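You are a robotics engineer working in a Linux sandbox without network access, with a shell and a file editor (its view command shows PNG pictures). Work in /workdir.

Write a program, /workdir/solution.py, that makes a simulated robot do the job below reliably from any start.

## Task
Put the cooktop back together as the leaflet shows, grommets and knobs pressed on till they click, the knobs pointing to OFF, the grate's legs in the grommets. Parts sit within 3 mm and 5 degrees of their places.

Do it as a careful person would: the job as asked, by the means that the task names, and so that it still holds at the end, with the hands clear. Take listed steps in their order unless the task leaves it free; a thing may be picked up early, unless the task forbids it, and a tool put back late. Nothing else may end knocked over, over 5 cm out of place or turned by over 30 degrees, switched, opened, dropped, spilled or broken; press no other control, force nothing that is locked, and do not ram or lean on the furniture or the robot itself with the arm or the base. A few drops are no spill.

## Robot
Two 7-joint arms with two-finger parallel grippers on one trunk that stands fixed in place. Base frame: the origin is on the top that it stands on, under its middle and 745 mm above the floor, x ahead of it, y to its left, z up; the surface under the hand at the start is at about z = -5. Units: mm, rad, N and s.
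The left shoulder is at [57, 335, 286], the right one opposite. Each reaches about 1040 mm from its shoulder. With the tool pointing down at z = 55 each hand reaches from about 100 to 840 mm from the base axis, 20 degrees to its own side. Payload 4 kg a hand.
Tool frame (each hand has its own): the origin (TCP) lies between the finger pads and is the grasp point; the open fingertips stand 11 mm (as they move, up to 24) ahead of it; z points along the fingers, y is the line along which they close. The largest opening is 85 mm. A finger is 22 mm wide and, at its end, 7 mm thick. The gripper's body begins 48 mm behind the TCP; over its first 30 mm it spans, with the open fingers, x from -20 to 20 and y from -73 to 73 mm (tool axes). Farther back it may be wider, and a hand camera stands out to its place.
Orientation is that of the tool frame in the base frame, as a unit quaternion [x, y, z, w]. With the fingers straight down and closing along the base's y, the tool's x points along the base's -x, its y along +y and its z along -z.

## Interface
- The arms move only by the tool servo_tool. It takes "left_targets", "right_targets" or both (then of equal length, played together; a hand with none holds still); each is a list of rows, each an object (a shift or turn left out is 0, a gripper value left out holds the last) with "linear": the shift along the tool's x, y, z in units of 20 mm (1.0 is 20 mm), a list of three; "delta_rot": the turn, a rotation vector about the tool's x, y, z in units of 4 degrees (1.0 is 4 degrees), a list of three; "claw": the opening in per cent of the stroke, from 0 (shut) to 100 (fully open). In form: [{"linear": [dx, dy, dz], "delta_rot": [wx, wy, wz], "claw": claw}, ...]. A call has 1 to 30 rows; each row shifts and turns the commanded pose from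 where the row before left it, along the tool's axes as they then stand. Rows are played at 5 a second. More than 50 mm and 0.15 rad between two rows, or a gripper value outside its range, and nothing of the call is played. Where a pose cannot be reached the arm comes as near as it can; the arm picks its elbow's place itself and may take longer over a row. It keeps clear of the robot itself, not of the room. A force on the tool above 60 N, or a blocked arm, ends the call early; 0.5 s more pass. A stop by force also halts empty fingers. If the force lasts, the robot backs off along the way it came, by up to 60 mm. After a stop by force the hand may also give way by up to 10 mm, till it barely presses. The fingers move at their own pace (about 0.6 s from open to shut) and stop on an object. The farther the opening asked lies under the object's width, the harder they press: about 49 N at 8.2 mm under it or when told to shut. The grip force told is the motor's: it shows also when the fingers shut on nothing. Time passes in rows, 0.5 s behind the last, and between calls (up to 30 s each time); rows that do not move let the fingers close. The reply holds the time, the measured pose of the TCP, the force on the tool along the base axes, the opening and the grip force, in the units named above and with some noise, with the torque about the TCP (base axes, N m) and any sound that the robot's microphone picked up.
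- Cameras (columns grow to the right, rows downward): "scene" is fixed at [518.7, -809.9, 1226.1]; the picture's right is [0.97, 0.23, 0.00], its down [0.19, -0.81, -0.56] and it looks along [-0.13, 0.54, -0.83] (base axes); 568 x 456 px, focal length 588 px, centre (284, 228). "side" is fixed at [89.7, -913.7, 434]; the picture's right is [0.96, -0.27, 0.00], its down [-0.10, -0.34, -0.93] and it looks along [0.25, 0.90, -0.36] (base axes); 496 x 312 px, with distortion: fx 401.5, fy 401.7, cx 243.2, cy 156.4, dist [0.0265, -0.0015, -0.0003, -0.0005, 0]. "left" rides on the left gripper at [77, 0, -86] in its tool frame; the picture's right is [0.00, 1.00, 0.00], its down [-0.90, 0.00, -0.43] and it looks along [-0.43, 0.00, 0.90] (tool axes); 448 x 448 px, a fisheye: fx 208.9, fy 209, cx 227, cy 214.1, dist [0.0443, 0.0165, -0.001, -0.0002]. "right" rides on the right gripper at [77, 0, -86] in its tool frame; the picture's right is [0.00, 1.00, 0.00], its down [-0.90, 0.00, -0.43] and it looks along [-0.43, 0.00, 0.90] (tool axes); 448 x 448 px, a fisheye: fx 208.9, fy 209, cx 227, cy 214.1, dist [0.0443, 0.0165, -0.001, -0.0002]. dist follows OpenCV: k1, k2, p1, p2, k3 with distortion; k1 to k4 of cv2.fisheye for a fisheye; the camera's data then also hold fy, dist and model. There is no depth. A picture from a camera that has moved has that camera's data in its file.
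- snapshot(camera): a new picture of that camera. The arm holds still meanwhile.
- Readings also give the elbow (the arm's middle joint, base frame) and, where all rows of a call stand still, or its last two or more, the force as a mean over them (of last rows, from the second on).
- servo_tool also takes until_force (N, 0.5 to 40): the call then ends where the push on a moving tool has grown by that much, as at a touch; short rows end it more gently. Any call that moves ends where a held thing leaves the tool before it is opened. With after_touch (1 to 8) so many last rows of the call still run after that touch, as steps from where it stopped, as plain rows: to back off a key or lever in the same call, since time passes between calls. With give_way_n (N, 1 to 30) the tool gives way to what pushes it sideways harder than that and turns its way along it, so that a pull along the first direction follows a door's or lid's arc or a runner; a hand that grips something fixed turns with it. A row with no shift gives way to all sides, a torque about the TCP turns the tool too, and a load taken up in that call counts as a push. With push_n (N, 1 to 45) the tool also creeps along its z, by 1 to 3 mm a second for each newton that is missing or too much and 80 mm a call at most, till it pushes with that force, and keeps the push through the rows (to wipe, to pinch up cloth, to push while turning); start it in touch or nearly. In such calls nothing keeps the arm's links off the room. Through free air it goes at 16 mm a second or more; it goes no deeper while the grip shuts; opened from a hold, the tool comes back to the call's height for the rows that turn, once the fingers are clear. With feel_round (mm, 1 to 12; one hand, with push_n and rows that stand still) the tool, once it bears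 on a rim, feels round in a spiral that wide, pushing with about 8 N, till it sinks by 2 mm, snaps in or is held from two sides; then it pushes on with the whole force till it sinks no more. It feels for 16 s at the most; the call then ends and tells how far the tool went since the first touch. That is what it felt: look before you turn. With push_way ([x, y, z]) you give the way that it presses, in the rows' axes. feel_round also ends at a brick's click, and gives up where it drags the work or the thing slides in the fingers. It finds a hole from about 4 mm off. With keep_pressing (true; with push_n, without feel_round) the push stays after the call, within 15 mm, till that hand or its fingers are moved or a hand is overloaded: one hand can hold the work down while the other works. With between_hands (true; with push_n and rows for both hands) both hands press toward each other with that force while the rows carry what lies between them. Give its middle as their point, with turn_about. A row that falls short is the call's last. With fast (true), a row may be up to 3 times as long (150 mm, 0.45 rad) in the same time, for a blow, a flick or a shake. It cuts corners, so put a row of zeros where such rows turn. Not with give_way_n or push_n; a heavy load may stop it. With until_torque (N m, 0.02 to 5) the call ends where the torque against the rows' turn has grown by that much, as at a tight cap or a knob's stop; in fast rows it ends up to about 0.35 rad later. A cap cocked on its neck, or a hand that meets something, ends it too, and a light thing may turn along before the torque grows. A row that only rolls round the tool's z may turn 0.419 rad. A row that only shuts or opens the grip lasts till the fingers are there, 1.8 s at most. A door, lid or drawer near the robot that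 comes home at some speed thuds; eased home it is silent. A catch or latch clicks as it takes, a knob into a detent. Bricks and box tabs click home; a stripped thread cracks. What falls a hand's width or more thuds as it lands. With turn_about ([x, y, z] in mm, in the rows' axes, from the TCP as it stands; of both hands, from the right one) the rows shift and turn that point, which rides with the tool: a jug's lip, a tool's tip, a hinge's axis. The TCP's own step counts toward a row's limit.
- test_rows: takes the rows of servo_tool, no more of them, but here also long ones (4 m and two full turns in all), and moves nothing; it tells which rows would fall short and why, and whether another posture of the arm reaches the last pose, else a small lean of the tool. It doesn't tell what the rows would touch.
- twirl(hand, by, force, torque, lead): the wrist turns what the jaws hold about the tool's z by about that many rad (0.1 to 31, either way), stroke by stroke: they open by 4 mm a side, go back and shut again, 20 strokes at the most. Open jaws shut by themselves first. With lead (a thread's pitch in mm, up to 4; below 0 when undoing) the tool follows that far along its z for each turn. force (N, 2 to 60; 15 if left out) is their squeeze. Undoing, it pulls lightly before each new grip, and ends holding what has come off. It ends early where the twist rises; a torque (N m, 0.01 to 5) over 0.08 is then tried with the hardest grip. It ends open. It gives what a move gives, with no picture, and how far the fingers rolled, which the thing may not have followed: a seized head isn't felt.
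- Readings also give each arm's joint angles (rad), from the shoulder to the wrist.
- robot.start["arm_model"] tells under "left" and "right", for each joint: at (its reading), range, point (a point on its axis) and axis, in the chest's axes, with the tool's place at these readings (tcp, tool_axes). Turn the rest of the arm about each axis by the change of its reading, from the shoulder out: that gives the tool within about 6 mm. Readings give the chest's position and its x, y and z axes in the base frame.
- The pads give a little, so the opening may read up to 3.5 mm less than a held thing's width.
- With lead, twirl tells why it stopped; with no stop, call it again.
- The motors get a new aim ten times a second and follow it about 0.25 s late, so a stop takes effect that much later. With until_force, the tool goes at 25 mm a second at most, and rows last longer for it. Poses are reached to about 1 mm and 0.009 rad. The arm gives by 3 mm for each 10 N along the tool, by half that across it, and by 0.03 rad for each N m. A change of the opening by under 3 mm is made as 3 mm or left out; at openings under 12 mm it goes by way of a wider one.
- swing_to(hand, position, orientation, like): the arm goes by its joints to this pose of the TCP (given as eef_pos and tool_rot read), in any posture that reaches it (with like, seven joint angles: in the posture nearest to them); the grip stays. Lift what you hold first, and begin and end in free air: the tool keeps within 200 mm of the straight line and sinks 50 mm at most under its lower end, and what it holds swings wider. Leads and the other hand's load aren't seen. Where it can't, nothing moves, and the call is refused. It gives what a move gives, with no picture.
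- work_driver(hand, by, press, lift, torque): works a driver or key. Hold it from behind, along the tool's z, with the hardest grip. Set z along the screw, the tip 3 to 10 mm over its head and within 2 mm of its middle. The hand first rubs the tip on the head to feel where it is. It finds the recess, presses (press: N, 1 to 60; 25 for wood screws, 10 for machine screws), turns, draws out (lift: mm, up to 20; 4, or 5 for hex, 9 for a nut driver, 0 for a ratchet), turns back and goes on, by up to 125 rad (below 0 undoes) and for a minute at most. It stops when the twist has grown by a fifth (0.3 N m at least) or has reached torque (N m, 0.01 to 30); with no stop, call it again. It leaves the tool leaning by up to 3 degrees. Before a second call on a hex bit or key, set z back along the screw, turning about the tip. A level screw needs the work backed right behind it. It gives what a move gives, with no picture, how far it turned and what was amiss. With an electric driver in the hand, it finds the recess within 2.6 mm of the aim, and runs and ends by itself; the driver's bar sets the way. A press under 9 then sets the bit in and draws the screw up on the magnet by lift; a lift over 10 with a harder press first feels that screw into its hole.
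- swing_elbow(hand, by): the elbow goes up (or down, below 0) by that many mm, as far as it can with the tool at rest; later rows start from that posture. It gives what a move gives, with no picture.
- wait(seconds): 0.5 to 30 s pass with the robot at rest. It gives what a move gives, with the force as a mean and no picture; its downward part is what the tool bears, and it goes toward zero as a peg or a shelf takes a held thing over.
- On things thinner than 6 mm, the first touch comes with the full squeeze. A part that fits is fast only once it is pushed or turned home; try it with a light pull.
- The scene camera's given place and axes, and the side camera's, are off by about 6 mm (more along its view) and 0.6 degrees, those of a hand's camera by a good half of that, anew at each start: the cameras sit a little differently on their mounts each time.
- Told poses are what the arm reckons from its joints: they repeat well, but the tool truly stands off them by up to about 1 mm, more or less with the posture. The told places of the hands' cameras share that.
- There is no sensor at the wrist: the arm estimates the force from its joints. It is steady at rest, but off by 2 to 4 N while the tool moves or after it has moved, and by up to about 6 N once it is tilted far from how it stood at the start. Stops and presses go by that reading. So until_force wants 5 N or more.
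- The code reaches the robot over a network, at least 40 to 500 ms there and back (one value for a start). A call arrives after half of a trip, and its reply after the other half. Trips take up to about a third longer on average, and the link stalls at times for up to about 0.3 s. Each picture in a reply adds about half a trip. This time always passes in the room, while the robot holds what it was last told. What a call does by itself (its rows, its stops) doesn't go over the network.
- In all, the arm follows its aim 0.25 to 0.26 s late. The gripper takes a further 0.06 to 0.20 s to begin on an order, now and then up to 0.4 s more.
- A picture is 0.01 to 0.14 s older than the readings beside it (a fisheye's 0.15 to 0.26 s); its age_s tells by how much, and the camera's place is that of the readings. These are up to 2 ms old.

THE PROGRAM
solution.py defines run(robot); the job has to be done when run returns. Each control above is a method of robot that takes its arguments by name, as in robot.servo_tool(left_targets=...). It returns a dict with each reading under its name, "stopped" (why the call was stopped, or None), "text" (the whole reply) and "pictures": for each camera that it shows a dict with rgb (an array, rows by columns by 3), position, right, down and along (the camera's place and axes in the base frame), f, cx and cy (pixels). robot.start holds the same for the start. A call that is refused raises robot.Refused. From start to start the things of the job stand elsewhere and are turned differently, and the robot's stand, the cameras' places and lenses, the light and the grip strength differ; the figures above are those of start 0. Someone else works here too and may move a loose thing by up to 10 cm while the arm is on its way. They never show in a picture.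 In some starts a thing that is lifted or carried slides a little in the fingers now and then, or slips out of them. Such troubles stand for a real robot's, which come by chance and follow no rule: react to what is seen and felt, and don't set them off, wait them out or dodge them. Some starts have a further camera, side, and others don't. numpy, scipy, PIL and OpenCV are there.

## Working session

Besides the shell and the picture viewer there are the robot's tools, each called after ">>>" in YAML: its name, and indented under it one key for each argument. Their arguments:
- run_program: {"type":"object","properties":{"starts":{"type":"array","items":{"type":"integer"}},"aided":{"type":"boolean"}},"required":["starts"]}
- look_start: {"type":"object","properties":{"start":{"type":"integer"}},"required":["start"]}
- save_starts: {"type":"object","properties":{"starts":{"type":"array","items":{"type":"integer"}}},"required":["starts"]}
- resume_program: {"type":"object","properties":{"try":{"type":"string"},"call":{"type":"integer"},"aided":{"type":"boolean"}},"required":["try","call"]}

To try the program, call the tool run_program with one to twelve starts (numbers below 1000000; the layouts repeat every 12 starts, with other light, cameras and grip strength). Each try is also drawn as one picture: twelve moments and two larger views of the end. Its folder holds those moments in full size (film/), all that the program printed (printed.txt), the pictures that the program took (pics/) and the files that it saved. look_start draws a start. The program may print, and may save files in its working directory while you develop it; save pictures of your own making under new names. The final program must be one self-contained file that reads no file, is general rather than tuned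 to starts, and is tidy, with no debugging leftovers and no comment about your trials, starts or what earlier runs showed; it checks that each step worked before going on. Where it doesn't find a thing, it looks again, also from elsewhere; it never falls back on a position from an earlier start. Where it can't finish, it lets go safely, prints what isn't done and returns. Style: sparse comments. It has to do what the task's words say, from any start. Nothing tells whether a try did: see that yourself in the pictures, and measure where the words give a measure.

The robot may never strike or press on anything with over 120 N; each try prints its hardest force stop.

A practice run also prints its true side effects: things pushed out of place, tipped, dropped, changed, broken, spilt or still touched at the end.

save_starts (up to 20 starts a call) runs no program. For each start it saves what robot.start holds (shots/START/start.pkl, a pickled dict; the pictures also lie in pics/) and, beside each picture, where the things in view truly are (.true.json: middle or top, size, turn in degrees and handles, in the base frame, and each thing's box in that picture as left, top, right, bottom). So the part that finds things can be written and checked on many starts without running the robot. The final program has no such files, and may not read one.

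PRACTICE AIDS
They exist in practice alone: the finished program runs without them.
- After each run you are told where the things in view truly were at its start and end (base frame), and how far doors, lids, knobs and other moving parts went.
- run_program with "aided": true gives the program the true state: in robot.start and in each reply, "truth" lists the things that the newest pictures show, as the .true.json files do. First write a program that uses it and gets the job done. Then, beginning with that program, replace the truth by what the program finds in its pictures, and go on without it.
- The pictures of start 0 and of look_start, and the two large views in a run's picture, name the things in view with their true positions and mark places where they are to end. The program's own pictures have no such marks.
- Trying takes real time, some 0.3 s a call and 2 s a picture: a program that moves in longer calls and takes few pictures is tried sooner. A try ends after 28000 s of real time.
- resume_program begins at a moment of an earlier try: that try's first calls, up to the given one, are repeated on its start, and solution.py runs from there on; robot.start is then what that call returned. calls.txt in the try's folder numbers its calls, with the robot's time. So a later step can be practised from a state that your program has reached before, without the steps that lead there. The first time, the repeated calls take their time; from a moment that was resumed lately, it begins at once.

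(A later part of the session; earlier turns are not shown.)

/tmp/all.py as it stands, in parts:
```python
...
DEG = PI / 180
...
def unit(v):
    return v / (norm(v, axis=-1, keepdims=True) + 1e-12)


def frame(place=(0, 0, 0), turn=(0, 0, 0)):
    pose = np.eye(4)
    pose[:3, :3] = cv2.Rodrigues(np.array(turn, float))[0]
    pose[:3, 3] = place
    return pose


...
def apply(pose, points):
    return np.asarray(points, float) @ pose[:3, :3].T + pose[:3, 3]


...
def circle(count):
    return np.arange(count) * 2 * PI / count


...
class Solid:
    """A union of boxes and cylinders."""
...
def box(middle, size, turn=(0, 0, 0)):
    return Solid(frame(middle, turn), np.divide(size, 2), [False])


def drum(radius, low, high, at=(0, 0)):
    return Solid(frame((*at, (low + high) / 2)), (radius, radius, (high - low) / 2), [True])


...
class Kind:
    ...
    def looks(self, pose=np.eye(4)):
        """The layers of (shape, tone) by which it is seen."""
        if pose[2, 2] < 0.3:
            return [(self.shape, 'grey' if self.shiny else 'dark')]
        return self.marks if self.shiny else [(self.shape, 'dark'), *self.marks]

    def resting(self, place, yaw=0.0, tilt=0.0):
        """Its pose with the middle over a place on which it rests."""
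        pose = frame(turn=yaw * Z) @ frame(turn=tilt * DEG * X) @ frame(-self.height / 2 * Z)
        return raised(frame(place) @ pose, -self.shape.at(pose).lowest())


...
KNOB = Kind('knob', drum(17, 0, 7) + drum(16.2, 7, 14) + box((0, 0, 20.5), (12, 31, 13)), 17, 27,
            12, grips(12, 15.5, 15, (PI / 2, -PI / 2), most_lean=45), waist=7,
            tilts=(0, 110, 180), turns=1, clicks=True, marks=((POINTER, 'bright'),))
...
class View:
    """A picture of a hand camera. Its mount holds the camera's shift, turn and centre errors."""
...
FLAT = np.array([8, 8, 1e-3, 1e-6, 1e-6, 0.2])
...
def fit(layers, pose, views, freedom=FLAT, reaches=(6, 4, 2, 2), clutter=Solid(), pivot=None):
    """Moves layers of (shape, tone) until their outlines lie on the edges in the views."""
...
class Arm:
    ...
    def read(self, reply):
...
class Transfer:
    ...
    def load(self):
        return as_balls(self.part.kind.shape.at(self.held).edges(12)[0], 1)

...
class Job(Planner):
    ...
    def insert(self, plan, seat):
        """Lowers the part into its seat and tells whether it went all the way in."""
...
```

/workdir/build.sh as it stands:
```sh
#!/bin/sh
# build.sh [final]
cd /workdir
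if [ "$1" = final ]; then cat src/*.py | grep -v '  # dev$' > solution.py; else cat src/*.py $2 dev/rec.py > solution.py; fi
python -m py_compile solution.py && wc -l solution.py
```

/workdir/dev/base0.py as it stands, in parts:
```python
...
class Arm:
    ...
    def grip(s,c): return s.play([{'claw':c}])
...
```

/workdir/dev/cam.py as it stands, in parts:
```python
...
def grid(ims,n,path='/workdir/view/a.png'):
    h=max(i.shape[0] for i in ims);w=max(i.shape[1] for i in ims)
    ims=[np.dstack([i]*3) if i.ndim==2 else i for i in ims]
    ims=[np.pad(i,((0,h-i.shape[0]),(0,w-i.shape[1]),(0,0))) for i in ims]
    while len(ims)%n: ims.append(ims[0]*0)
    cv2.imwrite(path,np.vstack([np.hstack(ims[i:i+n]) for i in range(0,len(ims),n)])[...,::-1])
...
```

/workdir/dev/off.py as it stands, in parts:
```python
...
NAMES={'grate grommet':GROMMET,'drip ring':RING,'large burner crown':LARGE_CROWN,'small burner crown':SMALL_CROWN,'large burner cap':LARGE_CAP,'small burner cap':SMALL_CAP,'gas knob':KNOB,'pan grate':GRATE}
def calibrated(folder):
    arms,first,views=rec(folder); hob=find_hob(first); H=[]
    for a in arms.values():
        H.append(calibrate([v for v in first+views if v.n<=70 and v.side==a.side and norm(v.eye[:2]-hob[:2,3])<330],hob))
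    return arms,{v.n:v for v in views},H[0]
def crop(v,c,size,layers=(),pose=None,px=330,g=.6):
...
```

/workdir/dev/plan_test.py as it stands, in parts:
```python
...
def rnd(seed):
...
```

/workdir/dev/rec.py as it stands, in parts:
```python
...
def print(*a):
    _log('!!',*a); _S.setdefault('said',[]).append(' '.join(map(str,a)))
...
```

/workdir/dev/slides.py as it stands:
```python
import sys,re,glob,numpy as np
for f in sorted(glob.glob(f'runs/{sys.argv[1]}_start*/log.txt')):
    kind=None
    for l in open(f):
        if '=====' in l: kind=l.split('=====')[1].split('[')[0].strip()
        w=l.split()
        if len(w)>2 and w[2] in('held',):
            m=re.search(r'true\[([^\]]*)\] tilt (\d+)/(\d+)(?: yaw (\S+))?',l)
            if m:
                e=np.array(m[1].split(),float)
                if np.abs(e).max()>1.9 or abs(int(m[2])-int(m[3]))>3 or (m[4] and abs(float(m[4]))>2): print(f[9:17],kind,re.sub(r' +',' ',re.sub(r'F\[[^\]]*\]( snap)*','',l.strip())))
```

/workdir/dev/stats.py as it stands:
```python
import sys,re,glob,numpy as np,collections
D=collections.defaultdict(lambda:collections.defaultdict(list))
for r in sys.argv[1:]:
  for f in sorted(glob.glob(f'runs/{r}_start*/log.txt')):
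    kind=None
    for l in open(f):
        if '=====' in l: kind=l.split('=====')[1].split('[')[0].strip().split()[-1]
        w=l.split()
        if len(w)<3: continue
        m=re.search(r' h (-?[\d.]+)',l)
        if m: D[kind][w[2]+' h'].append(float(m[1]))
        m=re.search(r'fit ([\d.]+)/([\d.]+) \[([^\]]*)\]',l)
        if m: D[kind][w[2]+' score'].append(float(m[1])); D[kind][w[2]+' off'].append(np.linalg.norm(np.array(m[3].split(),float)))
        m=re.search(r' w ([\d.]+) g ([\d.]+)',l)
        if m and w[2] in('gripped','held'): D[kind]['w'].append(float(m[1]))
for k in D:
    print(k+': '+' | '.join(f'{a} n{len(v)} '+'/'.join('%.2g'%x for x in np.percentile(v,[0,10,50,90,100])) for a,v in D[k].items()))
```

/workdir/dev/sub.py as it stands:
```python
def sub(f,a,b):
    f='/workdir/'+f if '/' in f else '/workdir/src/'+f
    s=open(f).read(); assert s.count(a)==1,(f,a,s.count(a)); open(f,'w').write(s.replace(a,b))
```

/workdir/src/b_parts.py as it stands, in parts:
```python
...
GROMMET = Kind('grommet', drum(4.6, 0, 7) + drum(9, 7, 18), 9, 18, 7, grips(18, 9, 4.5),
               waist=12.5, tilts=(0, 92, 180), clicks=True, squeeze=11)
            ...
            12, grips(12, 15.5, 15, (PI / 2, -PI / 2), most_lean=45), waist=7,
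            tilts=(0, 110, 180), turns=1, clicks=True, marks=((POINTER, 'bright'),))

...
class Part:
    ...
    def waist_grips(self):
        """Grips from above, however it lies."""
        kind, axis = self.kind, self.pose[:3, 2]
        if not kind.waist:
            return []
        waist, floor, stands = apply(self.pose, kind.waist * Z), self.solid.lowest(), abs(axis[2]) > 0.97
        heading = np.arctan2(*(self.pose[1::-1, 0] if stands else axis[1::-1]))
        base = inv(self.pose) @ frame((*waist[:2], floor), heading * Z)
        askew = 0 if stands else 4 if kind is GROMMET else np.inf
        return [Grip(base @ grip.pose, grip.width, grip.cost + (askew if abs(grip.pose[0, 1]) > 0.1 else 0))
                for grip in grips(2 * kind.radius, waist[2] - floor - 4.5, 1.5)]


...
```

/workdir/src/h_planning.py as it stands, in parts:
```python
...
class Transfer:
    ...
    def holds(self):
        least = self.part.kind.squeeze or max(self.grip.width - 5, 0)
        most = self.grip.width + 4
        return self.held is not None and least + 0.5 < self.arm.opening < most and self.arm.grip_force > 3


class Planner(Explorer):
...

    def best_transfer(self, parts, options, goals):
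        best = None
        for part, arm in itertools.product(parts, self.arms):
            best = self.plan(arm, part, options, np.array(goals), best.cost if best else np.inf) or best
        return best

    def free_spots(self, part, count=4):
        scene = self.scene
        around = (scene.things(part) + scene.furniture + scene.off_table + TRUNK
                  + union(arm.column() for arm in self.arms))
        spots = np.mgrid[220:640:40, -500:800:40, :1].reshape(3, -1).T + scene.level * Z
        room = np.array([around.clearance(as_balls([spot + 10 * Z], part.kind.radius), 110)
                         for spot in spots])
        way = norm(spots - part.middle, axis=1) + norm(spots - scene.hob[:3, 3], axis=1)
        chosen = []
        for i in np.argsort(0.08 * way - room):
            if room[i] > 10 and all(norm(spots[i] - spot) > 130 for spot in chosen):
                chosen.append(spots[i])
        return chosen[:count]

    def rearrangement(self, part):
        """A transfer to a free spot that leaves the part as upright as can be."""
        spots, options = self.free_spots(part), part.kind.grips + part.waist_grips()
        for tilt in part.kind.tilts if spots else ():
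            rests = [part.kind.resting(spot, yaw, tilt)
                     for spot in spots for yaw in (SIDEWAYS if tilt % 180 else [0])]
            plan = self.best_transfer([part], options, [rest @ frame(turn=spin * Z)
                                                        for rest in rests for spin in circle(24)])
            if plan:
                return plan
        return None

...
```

```bash
cd /workdir/dev && python - <<'EOF'
from sub import sub
sub('b_parts.py','tilts=(0, 110, 180)','tilts=(0, 30, 110, 180)')
sub('h_planning.py','np.mgrid[220:640:40, -500:800:40, :1]','np.mgrid[260:560:40, -460:700:40, :1]')
sub('h_planning.py','''        chosen = []
        for i in np.argsort(0.08 * way - room):
            if room[i] > 10 and all(norm(spots[i] - spot) > 130 for spot in chosen):
                chosen.append(spots[i])
        return chosen[:count]''','''        chosen = []
        for i in np.argsort(0.08 * way - room):
            if (room[i] > 10 and norm(spots[i] - part.middle) > 50
                    and all(norm(spots[i] - spot) > 130 for spot in chosen)):
                chosen.append(spots[i])
        return chosen[:count]''')
EOF
sed -i 's/Pool(8)/Pool(2)/' plan_test.py; export OMP_NUM_THREADS=1 OPENBLAS_NUM_THREADS=1; time timeout 550 python plan_test.py r 120 | cut -c1-330
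```

```text
   FAIL knob NO PLAN [ 69. -42.  14.] 0.6s
   FAIL knob NO PLAN [361. 261.  18.] 0.7s
   FAIL knob NO PLAN [84. 37. 13.] 0.4s
   FAIL knob [197. 167.] t110 r 166/65>180/-45 c4.0 | the right arm found no free way | [197. 167.] t110 r -14/-45>-120/65 c5.0 | the right arm found no free way | [197. 167.] t110 r 166/65>180/-45 c5.5 | the right arm found no free way | [197. 167.] t110 r -14/-45>-120/65 c6.5 | the right arm found no free way | [197. 167.] t11
('cap', np.int64(180)) 32 [1.   3.42 2.16] [ 1. 36.  6.]
('crown', np.int64(36)) 16 [1.   0.44 1.  ] [1.   1.13 1.  ]
('crown', np.int64(90)) 5 [1.   0.93 1.2 ] [1.   1.49 2.  ]
('crown', np.int64(180)) 12 [1.   4.47 2.17] [ 1.  13.4  4. ]
('grommet', np.int64(92)) 17 [1.   3.36 1.94] [ 1.   32.04  6.  ]
('grommet', np.int64(180)) 19 [1.   3.58 2.58] [1.   8.17 5.  ]
('knob', np.int64(30)) 8 [0.88 1.06 1.  ] [1.   1.98 1.  ]
('knob', np.int64(110)) 4 [ 0.25 22.27  3.5 ] [ 1.   84.36 10.  ]
('knob', np.int64(180)) 7 [1.   4.68 3.14] [1.   6.03 4.  ]
real	3m47.917s
user	7m4.271s
sys	0m4.912s
```

```bash
cd /workdir/dev && python - <<'EOF'
from sub import sub
sub('b_parts.py','askew = 0 if stands else 4 if kind is GROMMET else np.inf','askew = 0 if stands else 4 if kind.radius < 20 else np.inf')
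sub('h_planning.py','''        least = self.part.kind.squeeze or max(self.grip.width - 5, 0)
        most = self.grip.width + 4
        return self.held is not None and least + 0.5 < self.arm.opening < most and self.arm.grip_force > 3''','''        least = max(self.part.kind.squeeze, 0.6 * self.grip.width - 1.5) + 0.4
        return (self.held is not None and self.arm.grip_force > 3
                and least < self.arm.opening < 1.25 * self.grip.width + 3)''')
sub('h_planning.py','''    def best_transfer(self, parts, options, goals):
        best = None
        for part, arm in itertools.product(parts, self.arms):
            best = self.plan(arm, part, options, np.array(goals), best.cost if best else np.inf) or best''','''    def best_transfer(self, parts, options, goals, limit=np.inf):
        best = None
        for part, arm in itertools.product(parts, self.arms):
            best = self.plan(arm, part, options, np.array(goals), best.cost if best else limit) or best''')
sub('h_planning.py','''        for tilt in part.kind.tilts if spots else ():
''','''        best, limit = None, np.inf
        for tilt in part.kind.tilts if spots else ():
''')
sub('h_planning.py','''            plan = self.best_transfer([part], options, [rest @ frame(turn=spin * Z)
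                                                        for rest in rests for spin in circle(24)])
            if plan:
                return plan
        return None''','''            goals = [rest @ frame(turn=spin * Z) for rest in rests for spin in circle(24)]
            plan = self.best_transfer([part], options, goals, limit - tilt / 15)
            if plan:
                best, limit = plan, plan.cost + tilt / 15
        return best''')
EOF
export OMP_NUM_THREADS=1 OPENBLAS_NUM_THREADS=1; cat > /tmp/t.py <<'EOF'
import sys; sys.path.insert(0,'/workdir/dev')
from plan_test import *
for seed in range(240):
    rng=np.random.default_rng(seed)
    if rng.choice([3,3,3,6,7,8,9,12])==12:
        r=rnd(seed); print(r[1],r[2],r[4],'%.0fs'%r[3],end='; ',flush=True)
EOF
timeout 500 python /tmp/t.py | cut -c1-700; cd ..; ./build.sh
```

```text
180 True 3 6s; 180 True 3 5s; 30 True 1 2s; 110 True 2 4s; 30 True 1 1s; 110 True 2 6s; 30 True 1 2s; 30 True 2 2s; 30 True 1 2s; 180 True 4 3s; 180 True 4 6s; 180 True 3 5s; 180 True 3 5s; 110 True 3 9s; 30 True 1 1s; 110 True 4 20s; 30 True 1 0s; 30 True 1 0s; 180 True 3 5s; 30 True 1 0s; 30 True 1 1s; 180 True 3 5s; 110 True 3 6s; 30 True 1 2s; 180 True 3 4s; 30 True 1 1s; 110 True 2 5s; 110 True 2 5s; 110 True 2 4s; 180 True 3 8s; 30 True 1 0s; 110 True 3 7s; 30 True 1 1s; 30 True 2 2s; 180 True 3 4s; 
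1573 solution.py
```

>>> run_program:
  starts: [2,5,6,9,10,23]
  aided: true

```text
start 2: the program ran to its end; ended at 763 s after 486 calls; force stops 0; side effects: none; picture: runs/015_start2/film.png
truly, at the start (base frame, mm): cooktop middle [284.0, 86.0, 24.0], turned -178.0 degrees; drip ring middle [300.0, -299.0, 5.0], turned 106.0 degrees; large burner crown middle [136.0, -162.0, 8.0], turned -76.0 degrees; large burner cap middle [221.0, -117.0, 2.0], turned -101.0 degrees; drip ring middle [472.0, -330.0, 5.0], turned 143.0 degrees; small burner crown middle [455.0, -102.0, 8.0], turned -113.0 degrees; small burner cap middle [496.0, -186.0, 2.0], turned -44.0 degrees; pan grate middle [245.0, 528.0, 18.0], turned -17.0 degrees; gas knob middle [214.0, 339.0, 9.0], turned 106.0 degrees; gas knob middle [264.0, 250.0, 9.0], turned -14.0 degrees; grate grommet middle [141.0, 249.0, 4.0], turned -81.0 degrees; grate grommet middle [389.0, 295.0, 4.0], turned 8.0 degrees; grate grommet middle [505.0, 456.0, 4.0], turned 88.0 degrees; grate grommet middle [507.0, 411.0, 4.0], turned 69.0 degrees; leaflet middle [610.0, 117.0, 128.0], turned -89.0 degrees; grommet block middle [420.0, 355.0, 2.0], turned -89.0 degrees
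truly, at the end (base frame, mm): cooktop middle [284.0, 85.0, 24.0], turned -178.0 degrees; drip ring middle [201.0, 58.0, 41.0], turned 167.0 degrees; large burner crown middle [370.0, 63.0, 52.0], turned -179.0 degrees; large burner cap middle [370.0, 64.0, 66.0], turned -99.0 degrees; drip ring middle [370.0, 64.0, 41.0], turned -169.0 degrees; small burner crown middle [201.0, 57.0, 52.0], turned -65.0 degrees; small burner cap middle [201.0, 57.0, 66.0], turned 2.0 degrees; pan grate middle [285.0, 60.0, 65.0], turned -178.0 degrees; gas knob middle [196.0, 170.0, 55.0], turned -178.0 degrees; gas knob middle [366.0, 176.0, 55.0], turned -178.0 degrees; grate grommet middle [127.0, 127.0, 42.0], turned -8.0 degrees; grate grommet middle [443.0, -6.0, 42.0], turned -35.0 degrees; grate grommet middle [437.0, 139.0, 42.0], turned 46.0 degrees; grate grommet middle [133.0, -18.0, 42.0], turned -48.0 degrees
Setback with the drip ring: a drip ring was no longer in its place.; The cooktop is assembled. cpu 61 real 824

start 5: the program ran to its end; ended at 891 s after 555 calls; force stops 0; side effects: none; picture: runs/015_start5/film.png
truly, at the start (base frame, mm): cooktop middle [311.0, 10.0, 23.0], turned -94.0 degrees; drip ring middle [203.0, -406.0, 4.0], turned -105.0 degrees; large burner crown middle [106.0, -122.0, 7.0], turned 72.0 degrees; large burner cap middle [184.0, -280.0, 1.0], turned 114.0 degrees; drip ring middle [397.0, -292.0, 4.0], turned 95.0 degrees; small burner crown middle [390.0, -414.0, 7.0], turned 92.0 degrees; small burner cap middle [528.0, -304.0, 1.0], turned -1.0 degrees; pan grate middle [385.0, 476.0, 17.0], turned -35.0 degrees; gas knob middle [86.0, 25.0, 8.0], turned 35.0 degrees; gas knob middle [166.0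, 210.0, 8.0], turned -95.0 degrees; grate grommet middle [474.0, 226.0, 3.0], turned 180.0 degrees; grate grommet middle [99.0, 174.0, 3.0], turned 22.0 degrees; grate grommet middle [285.0, 281.0, 3.0], turned 21.0 degrees; grate grommet middle [470.0, 93.0, 3.0], turned -95.0 degrees; leaflet middle [598.0, -44.0, 127.0], turned -92.0 degrees; grommet block middle [335.0, 258.0, 1.0], turned -70.0 degrees
truly, at the end (base frame, mm): cooktop middle [311.0, 10.0, 23.0], turned -94.0 degrees; drip ring middle [330.0, -77.0, 40.0], turned 12.0 degrees; large burner crown middle [341.0, 93.0, 51.0], turned 98.0 degrees; large burner cap middle [340.0, 94.0, 65.0], turned 155.0 degrees; drip ring middle [341.0, 93.0, 40.0], turned -176.0 degrees; small burner crown middle [330.0, -76.0, 51.0], turned 149.0 degrees; small burner cap middle [330.0, -77.0, 65.0], turned -20.0 degrees; pan grate middle [336.0, 8.0, 64.0], turned -94.0 degrees; gas knob middle [217.0, -69.0, 54.0], turned -94.0 degrees; gas knob middle [228.0, 100.0, 54.0], turned -94.0 degrees; grate grommet middle [418.0, 158.0, 42.0], turned 170.0 degrees; grate grommet middle [273.0, 168.0, 42.0], turned 76.0 degrees; grate grommet middle [253.0, -142.0, 42.0], turned 78.0 degrees; grate grommet middle [398.0, -151.0, 42.0], turned -52.0 degrees
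The cooktop is assembled. cpu 68 real 886

start 6: the program ran to its end; ended at 923 s after 499 calls; force stops 1, the hardest at 60 N; side effects: none; picture: runs/015_start6/film.png
truly, at the start (base frame, mm): cooktop middle [250.0, 18.0, 24.0], turned -3.0 degrees; drip ring middle [300.0, -356.0, 5.0], turned -84.0 degrees; large burner crown middle [134.0, -210.0, 8.0], turned 76.0 degrees; large burner cap middle [297.0, -197.0, 2.0], turned -108.0 degrees; drip ring middle [458.0, -373.0, 5.0], turned 47.0 degrees; small burner crown middle [488.0, -185.0, 8.0], turned 42.0 degrees; small burner cap middle [607.0, -212.0, 2.0], turned -111.0 degrees; pan grate middle [446.0, 546.0, 17.0], turned -5.0 degrees; gas knob middle [213.0, 355.0, 8.0], turned 149.0 degrees; gas knob middle [290.0, 240.0, 8.0], turned -127.0 degrees; grate grommet middle [237.0, 217.0, 4.0], turned -35.0 degrees; grate grommet middle [445.0, 207.0, 4.0], turned -63.0 degrees; grate grommet middle [634.0, 370.0, 4.0], turned -105.0 degrees; grate grommet middle [376.0, 250.0, 4.0], turned -147.0 degrees; grommet block middle [453.0, 314.0, 1.0], turned -91.0 degrees; leaflet middle [621.0, 72.0, 127.0], turned -91.0 degrees
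truly, at the end (base frame, mm): cooktop middle [250.0, 18.0, 24.0], turned -3.0 degrees; drip ring middle [167.0, 47.0, 41.0], turned -59.0 degrees; large burner crown middle [167.0, 48.0, 52.0], turned 87.0 degrees; large burner cap middle [167.0, 48.0, 66.0], turned -111.0 degrees; drip ring middle [336.0, 39.0, 41.0], turned 103.0 degrees; small burner crown middle [336.0, 39.0, 52.0], turned 38.0 degrees; small burner cap middle [337.0, 39.0, 66.0], turned -69.0 degrees; pan grate middle [252.0, 43.0, 64.0], turned -3.0 degrees; gas knob middle [330.0, -74.0, 54.0], turned -3.0 degrees; gas knob middle [160.0, -65.0, 54.0], turned -3.0 degrees; grate grommet middle [410.0, 107.0, 42.0], turned -58.0 degrees; grate grommet middle [93.0, -20.0, 42.0], turned 128.0 degrees; grate grommet middle [402.0, -38.0, 42.0], turned -144.0 degrees; grate grommet middle [101.0, 124.0, 42.0], turned 171.0 degrees
The cooktop is assembled. cpu 67 real 901

start 9: the program ran to its end; ended at 1097 s after 627 calls; force stops 0; side effects: none; picture: runs/015_start9/film.png
truly, at the start (base frame, mm): cooktop middle [255.0, 124.0, 28.0], turned -179.0 degrees; drip ring middle [223.0, -313.0, 9.0], turned 159.0 degrees; large burner crown middle [132.0, -175.0, 12.0], turned -12.0 degrees; large burner cap middle [392.0, -87.0, 6.0], turned 38.0 degrees; drip ring middle [509.0, -225.0, 9.0], turned -40.0 degrees; small burner crown middle [276.0, -80.0, 12.0], turned -180.0 degrees; small burner cap middle [330.0, -176.0, 6.0], turned -112.0 degrees; pan grate middle [237.0, 560.0, 21.0], turned 170.0 degrees; gas knob middle [349.0, 281.0, 12.0], turned 162.0 degrees; gas knob middle [228.0, 294.0, 12.0], turned -39.0 degrees; grate grommet middle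 [438.0, 327.0, 8.0], turned 172.0 degrees; grate grommet middle [471.0, 210.0, 8.0], turned -95.0 degrees; grate grommet middle [486.0, 288.0, 8.0], turned -86.0 degrees; grate grommet middle [407.0, 289.0, 8.0], turned 73.0 degrees; leaflet middle [621.0, 125.0, 131.0], turned -91.0 degrees; grommet block middle [450.0, 364.0, 5.0], turned -91.0 degrees
truly, at the end (base frame, mm): cooktop middle [255.0, 124.0, 28.0], turned -179.0 degrees; drip ring middle [170.0, 99.0, 45.0], turned 163.0 degrees; large burner crown middle [340.0, 100.0, 56.0], turned 3.0 degrees; large burner cap middle [341.0, 100.0, 70.0], turned 53.0 degrees; drip ring middle [341.0, 101.0, 45.0], turned 19.0 degrees; small burner crown middle [170.0, 98.0, 56.0], turned -138.0 degrees; small burner cap middle [170.0, 98.0, 70.0], turned -126.0 degrees; pan grate middle [255.0, 100.0, 68.0], turned 1.0 degrees; gas knob middle [339.0, 213.0, 58.0], turned -179.0 degrees; gas knob middle [169.0, 211.0, 58.0], turned -179.0 degrees; grate grommet middle [101.0, 25.0, 46.0], turned 80.0 degrees; grate grommet middle [409.0, 174.0, 46.0], turned -62.0 degrees; grate grommet middle [99.0, 170.0, 46.0], turned 93.0 degrees; grate grommet middle [411.0, 29.0, 46.0], turned 29.0 degrees
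Setback with the drip ring: it slipped out of the fingers.; Setback with the small crown: a small crown was no longer in its place.; Setback with the small crown: it did not lie as expected.; Setback with the small crown: it did not lie as expected.; Setback with the small crown: it did not lie as expected.; Setback with the small crown: it did not lie as expected.; The cooktop is assembled. cpu 72 real 978

start 10: the program ran to its end; ended at 813 s after 509 calls; force stops 1, the hardest at 60 N; side effects: none; picture: runs/015_start10/film.png
truly, at the start (base frame, mm): cooktop middle [325.0, 117.0, 21.0], turned -87.0 degrees; drip ring middle [218.0, -311.0, 2.0], turned -140.0 degrees; large burner crown middle [110.0, -56.0, 5.0], turned 10.0 degrees; large burner cap middle [401.0, -105.0, -1.0], turned -85.0 degrees; drip ring middle [493.0, -331.0, 2.0], turned 53.0 degrees; small burner crown middle [562.0, -152.0, 5.0], turned 52.0 degrees; small burner cap middle [367.0, -224.0, -1.0], turned -152.0 degrees; pan grate middle [317.0, 591.0, 14.0], turned 82.0 degrees; gas knob middle [602.0, 394.0, 5.0], turned -58.0 degrees; gas knob middle [144.0, 115.0, 5.0], turned 18.0 degrees; grate grommet middle [269.0, 386.0, 1.0], turned 53.0 degrees; grate grommet middle [476.0, 199.0, 1.0], turned 143.0 degrees; grate grommet middle [274.0, 335.0, 1.0], turned -68.0 degrees; grate grommet middle [527.0, 418.0, 1.0], turned 142.0 degrees; grommet block middle [420.0, 360.0, -2.0], turned -87.0 degrees; leaflet middle [610.0, 123.0, 124.0], turned -86.0 degrees
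truly, at the end (base frame, mm): cooktop middle [325.0, 117.0, 21.0], turned -88.0 degrees; drip ring middle [355.0, 33.0, 38.0], turned -62.0 degrees; large burner crown middle [347.0, 203.0, 49.0], turned 27.0 degrees; large burner cap middle [347.0, 203.0, 63.0], turned -23.0 degrees; drip ring middle [347.0, 203.0, 38.0], turned 116.0 degrees; small burner crown middle [354.0, 33.0, 49.0], turned 128.0 degrees; small burner cap middle [355.0, 34.0, 63.0], turned -119.0 degrees; pan grate middle [350.0, 118.0, 61.0], turned 92.0 degrees; gas knob middle [241.0, 29.0, 51.0], turned -88.0 degrees; gas knob middle [234.0, 198.0, 51.0], turned -87.0 degrees; grate grommet middle [271.0, 270.0, 39.0], turned 27.0 degrees; grate grommet middle [429.0, -33.0, 39.0], turned 147.0 degrees; grate grommet middle [284.0, -40.0, 39.0], turned -140.0 degrees; grate grommet middle [416.0, 276.0, 39.0], turned 115.0 degrees
The cooktop is assembled. cpu 67 real 800

start 23: the program ran to its end; ended at 885 s after 524 calls; force stops 0; side effects: none; picture: runs/015_start23/film.png
truly, at the start (base frame, mm): cooktop middle [352.0, 74.0, 22.0], turned -87.0 degrees; drip ring middle [225.0, -341.0, 3.0], turned -88.0 degrees; large burner crown middle [113.0, -209.0, 6.0], turned 8.0 degrees; large burner cap middle [175.0, -74.0, 0.0], turned -160.0 degrees; drip ring middle [393.0, -268.0, 3.0], turned -130.0 degrees; small burner crown middle [536.0, -213.0, 6.0], turned -171.0 degrees; small burner cap middle [600.0, -240.0, 0.0], turned 89.0 degrees; pan grate middle [444.0, 524.0, 15.0], turned -70.0 degrees; gas knob middle [125.0, 101.0, 6.0], turned -10.0 degrees; gas knob middle [130.0, 40.0, 6.0], turned -51.0 degrees; grate grommet middle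 [60.0, 200.0, 2.0], turned -118.0 degrees; grate grommet middle [241.0, 290.0, 2.0], turned -180.0 degrees; grate grommet middle [222.0, 363.0, 2.0], turned -22.0 degrees; grate grommet middle [614.0, 351.0, 2.0], turned 119.0 degrees; grommet block middle [430.0, 302.0, -1.0], turned -86.0 degrees; leaflet middle [596.0, 59.0, 125.0], turned -86.0 degrees
truly, at the end (base frame, mm): cooktop middle [352.0, 74.0, 22.0], turned -87.0 degrees; drip ring middle [381.0, -10.0, 39.0], turned -103.0 degrees; large burner crown middle [372.0, 160.0, 50.0], turned 56.0 degrees; large burner cap middle [372.0, 161.0, 64.0], turned 158.0 degrees; drip ring middle [373.0, 160.0, 39.0], turned -53.0 degrees; small burner crown middle [382.0, -10.0, 50.0], turned -122.0 degrees; small burner cap middle [382.0, -10.0, 64.0], turned 92.0 degrees; pan grate middle [377.0, 75.0, 62.0], turned -87.0 degrees; gas knob middle [269.0, -16.0, 52.0], turned -87.0 degrees; gas knob middle [259.0, 154.0, 52.0], turned -87.0 degrees; grate grommet middle [313.0, -84.0, 40.0], turned -53.0 degrees; grate grommet middle [458.0, -76.0, 40.0], turned -109.0 degrees; grate grommet middle [296.0, 226.0, 40.0], turned -76.0 degrees; grate grommet middle [441.0, 234.0, 40.0], turned 109.0 degrees
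Setback with the drip ring: it slipped out of the fingers.; The cooktop is assembled. cpu 59 real 851
```

```bash
cd /workdir && ls runs/015_start6 | head; cat > dev/lg.sh <<'EOF'
#!/bin/sh
# lg.sh run from to
awk -v a=$2 -v b=$3 '$1>=a && $1<=b' /workdir/runs/$1/log.txt | sed -E 's/ +/ /g; s/\[ /[/g; s/(snap)+/snap/; s/; the commanded pose is now the measured one//; s/stopped in row ([0-9]+) \((left|right) hand\):/st\1/; s/\[-?0\. -?0\. -?0\.\]//' | cut -c1-${4:-170}
EOF
chmod +x dev/lg.sh; for s in 6 10; do n=$(grep -E '>>.*(60|force)' runs/015_start$s/log.txt | head -1 | awk '{print $1}'); dev/lg.sh 015_start$s $((n-22)) $((n+6)) 250 | grep -v confirm; echo; done; grep -n "small crown" runs/015_start9/log.txt | awk '$2>70' | cut -c1-130; python dev/slides.py 015; python dev/stats.py 015 | grep -E 'grommet|knob'
```

```text
calls.txt
film
film.png
log.txt
pics
printed.txt
rec.pkl
solution.py


101: 321   586 ===== small crown [276.2 -80.3  11.8] left yaw 120 lean 0 -> yaw 106 lean 0 open 56 cost 0.3
103: 337   609 candidate small crown [185.3 -47.6  13.6] tilt 46 0.66 TAKEN
105: 338   613 !! Setback with the small crown: a small crown was no longer in its place.
106: 338   613 ===== small crown [185.3 -47.6  13.6] left yaw 157 lean -46 -> yaw 151 lean 0 open 56 cost 0.8
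110: 355   641 !! Setback with the small crown: it did not lie as expected.
111: 355   641 ===== small crown [185.3 -47.4  13.6] left yaw 157 lean -46 -> yaw -119 lean 0 open 56 cost 1.1
115: 374   676 !! Setback with the small crown: it did not lie as expected.
116: 374   676 ===== small crown [185.4 -47.6  13.6] left yaw 157 lean -46 -> yaw 136 lean 0 open 56 cost 0.7
120: 392   703 !! Setback with the small crown: it did not lie as expected.
121: 392   703 ===== small crown [185.4 -47.5  13.6] left yaw 156 lean -46 -> yaw 91 lean -0 open 56 cost 0.8
125: 410   732 !! Setback with the small crown: it did not lie as expected.
126: 410   732 ===== small crown [185.5 -47.4  13.6] left yaw -19 lean -0 -> yaw 21 lean -46 open 56 cost 1.1
132: 441   787 candidate small crown [262.5 -99.5  11.8] tilt 0 0.79 TAKEN
133: 441   787 ===== small crown [262.5 -99.5  11.8] left yaw 30 lean 0 -> yaw 31 lean -0 open 56 cost 0.4
start10/ drip ring 254 425 held w 4.2 g 41.9 fit 0.23/0.58 [-0.6 0.5 -0.5] [ 2.3 -3.6 0.2] true[-0.3 1.1 -2. ] tilt 1/0
start10/ knob 461 733 held w 35.0 g 45.4 fit 0.40/0.98 [ 1. -0.4 0.1] [ 0. -0. -0.] true[-0.3 -0.3 -1.2] tilt 0/0 yaw 12.5
start23/ knob 482 810 held w 11.9 g 43.1 fit 0.82/0.53 [2.4 0.1 0.1] [0. 0. 0.] true[-0. 0.5 3.9] tilt 0/0 yaw 0.0
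start5/l drip ring 255 441 held w 3.3 g 41.4 fit 0.32/0.58 [0.1 0.9 1.3] [ 0.5 -0.4 -0. ] true[-0.9 1.3 2. ] tilt 1/0
start5/l knob 503 794 held w 34.8 g 45.6 fit 0.33/0.96 [ 0.3 -0.2 -0.2] [-0. 0. 0.] true[-0.1 0.9 -0. ] tilt 0/0 yaw -7.5
start6/l grate 422 775 held w 5.6 g 44.6 fit 0.74/0.51 [ 1.5 -0. 3.3] [ 0.1 4.3 -0.1] true[ 2.4 -0.8 3.5] tilt 4/0 yaw 0.3
start6/l knob 483 886 held w 12.0 g 45.2 fit 0.66/0.50 [-0.2 0.1 -0.2] [ 0. 0. -0.] true[-2.1 0.1 -0. ] tilt 0/0 yaw -0.1
start9/l drip ring 277 510 held w 3.1 g 46.2 fit 0.78/0.66 [ 2.8 0.2 -1. ] [-0.6 -0.1 -1.3] true[ 2. -0.3 -0.3] tilt 0/0
start9/l drip ring 281 516 held w 2.8 g 45.0 fit 0.44/0.65 [ 0.3 -0.7 1.5] [ 2. 0.3 -0.6] true[-0.7 -1. 2.4] tilt 3/0
start9/l small crown 428 759 held w 40.0 g 50.5 fit 0.35/0.87 [ 0. -0. -0.1] [-0. -0. 0.] true[-0.1 -0.5 0.8] tilt 41/46
grommet: confirm score n50 0.76/0.83/0.95/0.97/0.99 | confirm off n50 0.1/0.14/0.32/0.79/1.4 | w n74 13/13/14/14/14 | held score n49 0.33/0.5/0.69/0.77/0.88 | held off n49 0/0.1/0.41/0.92/1.7 | touch h n24 0.9/1.1/1.9/6.5/7.4 | pressed h n32 -0.4/0/0.55/1.5/2.1 | mounted score n24 0.8/0.84/0.93/0.97/0.98 | mounted off n24 0.1/0.14/0.48/1.2/2.8 | felt h n7 0.7/1.1/1.7/2.4/2.5
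knob: confirm score n28 0.58/0.64/0.71/0.78/0.83 | confirm off n28 0.1/0.2/0.53/1.4/2 | w n40 12/12/12/14/35 | held score n26 0.33/0.62/0.68/0.77/0.82 | held off n26 0.22/0.3/0.54/0.85/2.4 | touch h n12 0.8/1.1/3.5/11/11 | pushed h n12 -0.4/-0.2/0.15/1.1/2.8 | mounted score n12 0.8/0.8/0.85/0.91/0.95 | mounted off n12 0.22/0.31/0.6/1.3/1.6 | felt h n6 1.4/1.4/1.6/3.5/4.9
```

```bash
cd /workdir && grep -hE 'pushed|pressed' runs/015_start6/log.txt runs/015_start10/log.txt | sed -E 's/ +/ /g' | cut -c1-130;  dev/lg.sh 015_start9 322 441 | grep -E 'confirm|candid|down'; for s in 2 5 6 9 10 23; do grep -A8 '== knob' runs/015_start$s/log.txt | grep -E 'hob|touch|felt' | sed -E 's/ +/ /g; s/stopped in.*hand\)://'| cut -c1-110; done; tail -5 runs/015_start6/calls.txt;  grep -vE 's (servo_tool|wait|snapshot|swing_to)$' runs/015_start6/calls.txt | cut -c1-150| head
```

```text
 103 234 pressed w 0.0 g 36.0 F[-0.7 -6.2 25.4] h 1.6 true[-0.1 -0.3 1.9] tilt 0/0
 104 237 pressed w 0.0 g 35.8 F[ -1.4 -10.5 45.5] snap h 0.8 true[-0.1 -0.3 0.9] tilt 0/0
 134 284 pressed w 0.0 g 35.8 F[-7.3 -4.6 24.6] h 1.5 true[0.4 0.2 1.9] tilt 0/0
 135 287 pressed w 0.0 g 35.9 F[-11.1 -12.5 46.3] snap h 0.8 true[-0.6 0.2 0.9] tilt 0/0
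 166 349 pressed w 0.0 g 36.1 F[-1.7 -3.4 24.8] h 1.8 true[0. 0.5 1.9] tilt 0/0
 167 352 pressed w 0.0 g 36.0 F[-3. -8.3 49.3] snap h 0.9 true[ 0. -0.5 0.9] tilt 0/0
 210 424 pressed w 0.0 g 34.9 F[-6.5 2.1 25.2] h 2.1 true[ 0.5 -0.1 1.9] tilt 0/0
 211 426 pressed w 0.0 g 35.8 F[-10.6 8.1 47.3] snap h 1.1 true[-0.5 -0.1 0.9] tilt 0/0
 455 841 pushed w 12.0 g 46.0 F[-5.3 10.3 46.7] snap h -0.0 true[ 0.1 0.4 -0.5] tilt 0/1 yaw 0.1
 492 910 pushed w 12.0 g 46.3 F[-7.8 -8.7 43.4] snap h 0.5 true[-1.6 0.8 0.1] tilt 0/0 yaw 0.2
 96 188 pressed w 0.0 g 36.1 F[-6. -0.9 23.6] snap h 1.0 true[-0.9 0.3 1.2] tilt 0/0
 125 232 pressed w 0.0 g 36.0 F[-6.4 5. 24.6] snap h 0.8 true[-1.1 1. 1.2] tilt 0/0
 159 288 pressed w 0.0 g 35.8 F[-2.1 -8.1 24.1] snap h 0.9 true[-1. 0.5 1.2] tilt 0/0
 199 345 pressed w 0.0 g 35.5 F[-4.8 -4. 24.3] snap h 1.1 true[-0.3 0.2 1.2] tilt 0/0
 439 699 pushed w 12.2 g 46.2 F[ -4.3 -17.9 46.5] snap h 1.0 true[-0.9 -0.1 0.3] tilt 0/0 yaw 0.3
 502 801 pushed w 12.2 g 45.7 F[-5.6 6.9 46.2] snap h -0.2 true[-1.1 -0.4 -0.9] tilt 0/0 yaw -0.4
 325 591 confirm fit 0.82/1.00 [0.3 0.4 0. ]  true[-0.5 -0.1 0.2] tilt 0/0
 337 609 candidate small crown [185.3 -47.6 13.6] tilt 46 0.66 TAKEN
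 342 617 confirm fit 0.73/1.00 [0.6 -1.8 -0. ] [-5.7 1.3 6.1] true[0.1 1.4 -0.6] tilt 41/46
 345 622 confirm fit 0.00/0.00  [-0. -0. -0.] true[0.1 1.4 -0.6] tilt 41/46
 359 650 confirm fit 0.71/1.00 [0.4 -1.8 -0. ] [-5.4 1.4 5.8] true[0.2 1.2 -0.6] tilt 41/46
 362 655 confirm fit 0.00/0.00  [-0. -0. -0.] true[0.2 1.2 -0.6] tilt 41/46
 378 680 confirm fit 0.74/1.00 [0.4 -1.4 -0. ] [-5.4 1.3 5.8] true[0.2 1.1 -0.6] tilt 41/46
 381 686 confirm fit 0.00/0.00  [-0. 0. -0.] true[0.2 1.1 -0.6] tilt 41/46
 397 711 confirm fit 0.75/1.00 [0.2 -1.6 -0. ] [-5.9 1.5 6.4] true[0.4 1.1 -0.6] tilt 41/46
 400 716 confirm fit 0.00/0.00  [0. -0. -0.] true[0.4 1.1 -0.6] tilt 41/46
 414 739 confirm fit 0.52/1.00 [-0.3 -0.5 -0. ] [0.2 -0.1 -0.3] true[0.8 -0.1 -0.6] tilt 41/46
 417 744 confirm fit 0.53/1.00 [0.8 0.2 0. ] [-0.3 0.1 0.3] true[-0.1 -0.3 -0.6] tilt 41/46
 430 770 down w 40.0 g 50.3 F[-1.6 0.7 3.6] true[0.6 -0.2 0.8] tilt 5/0
 441 787 candidate small crown [262.5 -99.5 11.8] tilt 0 0.79 TAKEN
 439 680 hob 0.97/0.05 [-0.72, -0.43, 0.0] 0.14
 441 684 touch w 11.9 g 46.0 F[ 0.2 0.5 -0.8] stopped in row 10 (right hand) h 10.3 true[-1.5 -0.1 -0.2] tilt 
 470 724 hob 0.73/0.16 [-1.77, -2.55, 0.06] 0.60
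 477 732 touch w 11.9 g 45.7 F[ 1. 1.1 -2.3]  h 10.7 true[-1.4 0.4 1.3] tilt 1/0 yaw -0.4
 478 749 felt w 11.9 g 45.9 F[0.5 0.8 5.5] h 2.1 true[-0.5 -0.1 0.7] tilt 1/1 yaw -0.3
 481 761 hob 0.99/0.05 [0.39, 0.09, -0.0] -0.11
 483 766 touch w 12.0 g 45.6 F[-0.9 0.7 0.5] stopped in row 15 (right hand) h 0.8 true[-0. 0.6 0. ] tilt 0/0 y
 545 871 hob 0.78/0.10 [-0.26, -0.78, 0.02] -0.14
 547 877 touch w 12.0 g 45.9 F[1. 1. 2.3]  h 1.2 true[0.3 0.3 0.4] tilt 0/0 yaw -0.1
 452 832 hob 0.98/0.08 [-0.08, -0.8, 0.01] 0.18
 454 838 touch w 12.0 g 46.1 F[-1.7 -1.6 2.3]  h 1.5 true[-0. 0.4 0.1] tilt 0/0 yaw 0.0
 488 899 hob 0.70/0.16 [0.64, 0.42, 0.03] 0.14
 490 904 touch w 12.0 g 46.0 F[0.4 0.8 0.8]  h 11.2 true[-1.5 -0.2 -0.2] tilt 0/0 yaw 0.2
 576 1004 hob 0.97/0.04 [-0.1, 0.02, 0.0] 0.07
 583 1015 touch w 12.1 g 51.3 F[ 0. -0.3 0.5]  h 1.6 true[-1.1 -0.1 0.9] tilt 0/0 yaw 0.4
 610 1066 hob 0.98/0.06 [-0.32, 0.04, -0.0] 0.17
 617 1075 touch w 12.1 g 50.8 F[ 0. -0.4 3.2]  h 10.7 true[-1.9 0.5 1. ] tilt 0/0 yaw 0.4
 436 691 hob 0.92/0.06 [-0.3, 0.56, 0.0] 0.14
 438 696 touch w 12.2 g 45.9 F[0.4 0.2 1.8] stopped in row 15 (right hand) h 2.3 true[-1.9 0.1 0.6] tilt 0/0 y
 499 793 hob 0.98/0.07 [-0.56, 0.05, -0.0] 0.09
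 501 799 touch w 12.2 g 45.7 F[-1. -1.6 0.7]  h 1.1 true[-0.8 -1. -0.6] tilt 0/0 yaw -0.4
 482 810 hob 0.99/0.04 [0.1, -0.23, 0.0] 0.04
 486 817 touch w 11.9 g 43.2 F[0.1 0.3 1.5]  h 4.7 true[0.3 0.3 3.4] tilt 0/0 yaw 0.0
 511 860 hob 0.76/0.17 [0.67, -0.29, 0.03] 0.24
 515 867 touch w 11.9 g 43.1 F[-0.3 0.2 0.5]  h 10.7 true[-0.6 0.3 0.6] tilt 0/0 yaw -0.0
495 915.2 s servo_tool
496 916.5 s wait
497 916.8 s snapshot
498 919.8 s swing_to
499 922.5 s swing_to
```

```bash
cd /workdir && cat > /tmp/t.py <<'EOF'
exec(open('/workdir/dev/off.py').read())
ims=[];D=[]
for r in ('015_start2','015_start6','015_start9','015_start10','015_start23','013_start1','013_start4','013_start8','013_start3','013_start7'):
    arms,V,hob=calibrated(r);kind=None
    for l in open(f'runs/{r}/log.txt'):
        w=l.split()
        if '=====' in l: kind=l.split('=====')[1].split('[')[0].strip()
        if w[2]=='confirm':
            v=V[int(w[0])];K=[k for k in NAMES.values() if k.name==kind][0]
            T=[t for t in v.truth if NAMES.get(t['name']) is K]
            if not T: continue
            t=min(T,key=lambda t:norm(v.tool[:3,3]-t['centre']))
            if t['tilt']<3 and norm(v.tool[:2,3]-t['centre'][:2])<60: D.append((K.name,v,K.resting((*t['centre'][:2],hob[2,3]-45),t['yaw']*DEG)))
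import pickle;pickle.dump([(k,(v.picture,v.mount,v.robot_shape.poses,v.robot_shape.halves,v.robot_shape.rounds,v.tool),P) for k,v,P in D],open('/tmp/conf.pkl','wb'))
for K in NAMES.values():
    E=[]
    for k,v,P in D:
        if k==K.name and v.tool[2,3]-P[2,3]<90:
            f=fit(K.looks(),P,[v],FLAT,(3,2,2));e=(P[:3,3]-f.pose[:3,3]);d=unit((v.eye-P[:3,3])*[1,1,0]);E.append([e@d,np.cross(d,e)[2],f.score])
            if K is KNOB: ims.append(crop(v,apply(P,13*Z),60,K.looks(),f.pose,px=300))
    print(K.name,len(E),np.mean(E,0),np.std(E,0))
grid(ims[::2][:8],4)
EOF
python /tmp/t.py
```

```text
grommet 42 [0.42 0.03 0.92] [0.75 0.36 0.07]
drip ring 22 [0.58 0.02 0.75] [0.53 0.39 0.07]
large crown 10 [ 0.51 -0.08  0.75] [0.37 0.37 0.05]
small crown 10 [ 0.16 -0.3   0.78] [0.47 0.38 0.06]
large cap 10 [0.36 0.28 0.79] [0.52 0.53 0.1 ]
small cap 11 [0.34 0.1  0.85] [0.3  0.45 0.09]
knob 24 [-0.5   0.08  0.7 ] [0.64 0.53 0.06]
grate 10 [0.05 0.2  0.85] [0.37 0.25 0.03]
```

View /workdir/view/a.png

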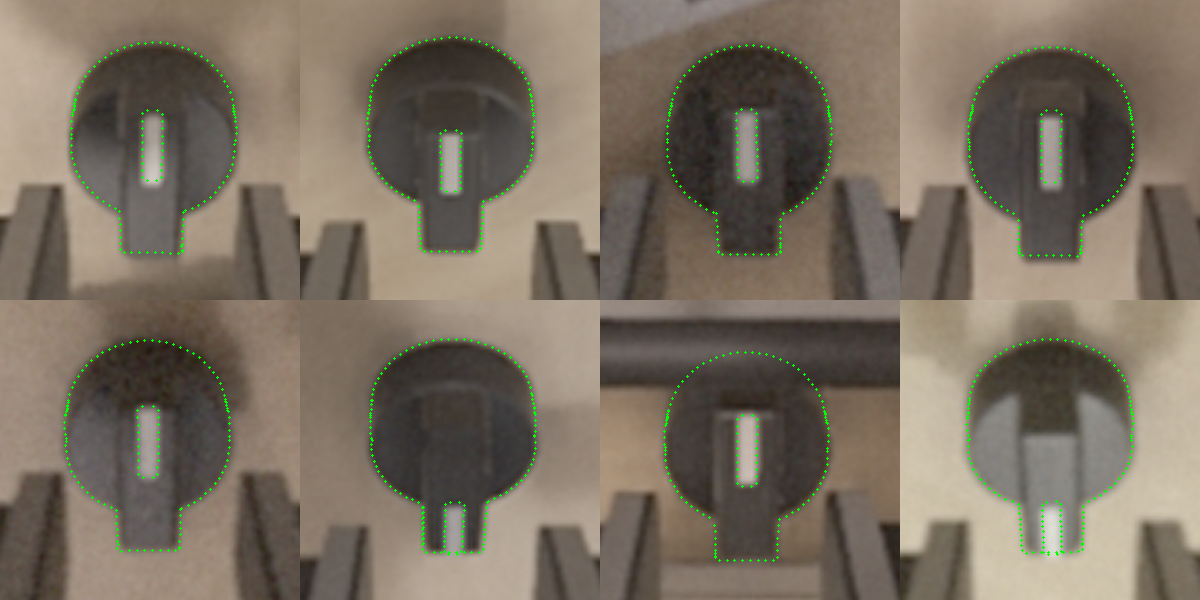

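```bash
cd /workdir && cat > /tmp/t.py <<'EOF'
exec(open('/workdir/dev/off.py').read())
D=[]
for k,(pic,m,a,b,c,tool),P in pickle.load(open('/tmp/conf.pkl','rb')):
    if k=='knob': v=View(pic,m,Solid(a,b,c));v.tool=tool;D.append((v,P))
def looks(p): return [(drum(p[0],0,7)+drum(p[1],7,p[2])+box((0,0,(p[3]+14)/2),(12,p[4],p[3]-14)),'dark'),(box((0,p[5],p[6]),(p[7],p[8],0)),'bright')]
def ev(p,show=False):
    E=[]
    for v,P in D:
        if v.tool[2,3]-P[2,3]<90:
            f=fit(looks(p),P,[v],FLAT,(2,2));e=(P[:3,3]-f.pose[:3,3]);d=unit((v.eye-P[:3,3])*[1,1,0]);E.append([e@d,e@P[:3,1],f.score])
    if show: print(p,np.mean(E,0),np.std(E,0))
    return np.mean(E,0)[2]
p=np.array([17,16.2,14,27,31,8.6,27.2,3.5,14.6]);b=ev(p,1)
for st in (.6,.4,.3):
    for i in range(9):
        for s in (1,-1):
            while 1:
                q=p.copy();q[i]+=s*st;c=ev(q)
                if c>b+.001: p,b=q,c
                else: break
    ev(p,1)
EOF
OMP_NUM_THREADS=1 python /tmp/t.py
```

```text
[17.  16.2 14.  27.  31.   8.6 27.2  3.5 14.6] [-0.5  -0.01  0.7 ] [0.6  0.78 0.07]
[18.2 16.8 13.4 27.  31.   8.6 27.2  2.9 14. ] [0.42 0.13 0.88] [0.55 0.68 0.05]
[17.8 17.2 13.4 27.  31.4  8.6 27.6  2.9 13.6] [-0.06  0.    0.9 ] [0.54 0.55 0.05]
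[17.8 17.2 13.4 27.  31.7  8.6 27.6  2.9 13.6] [-0.07 -0.    0.91] [0.55 0.55 0.05]
```

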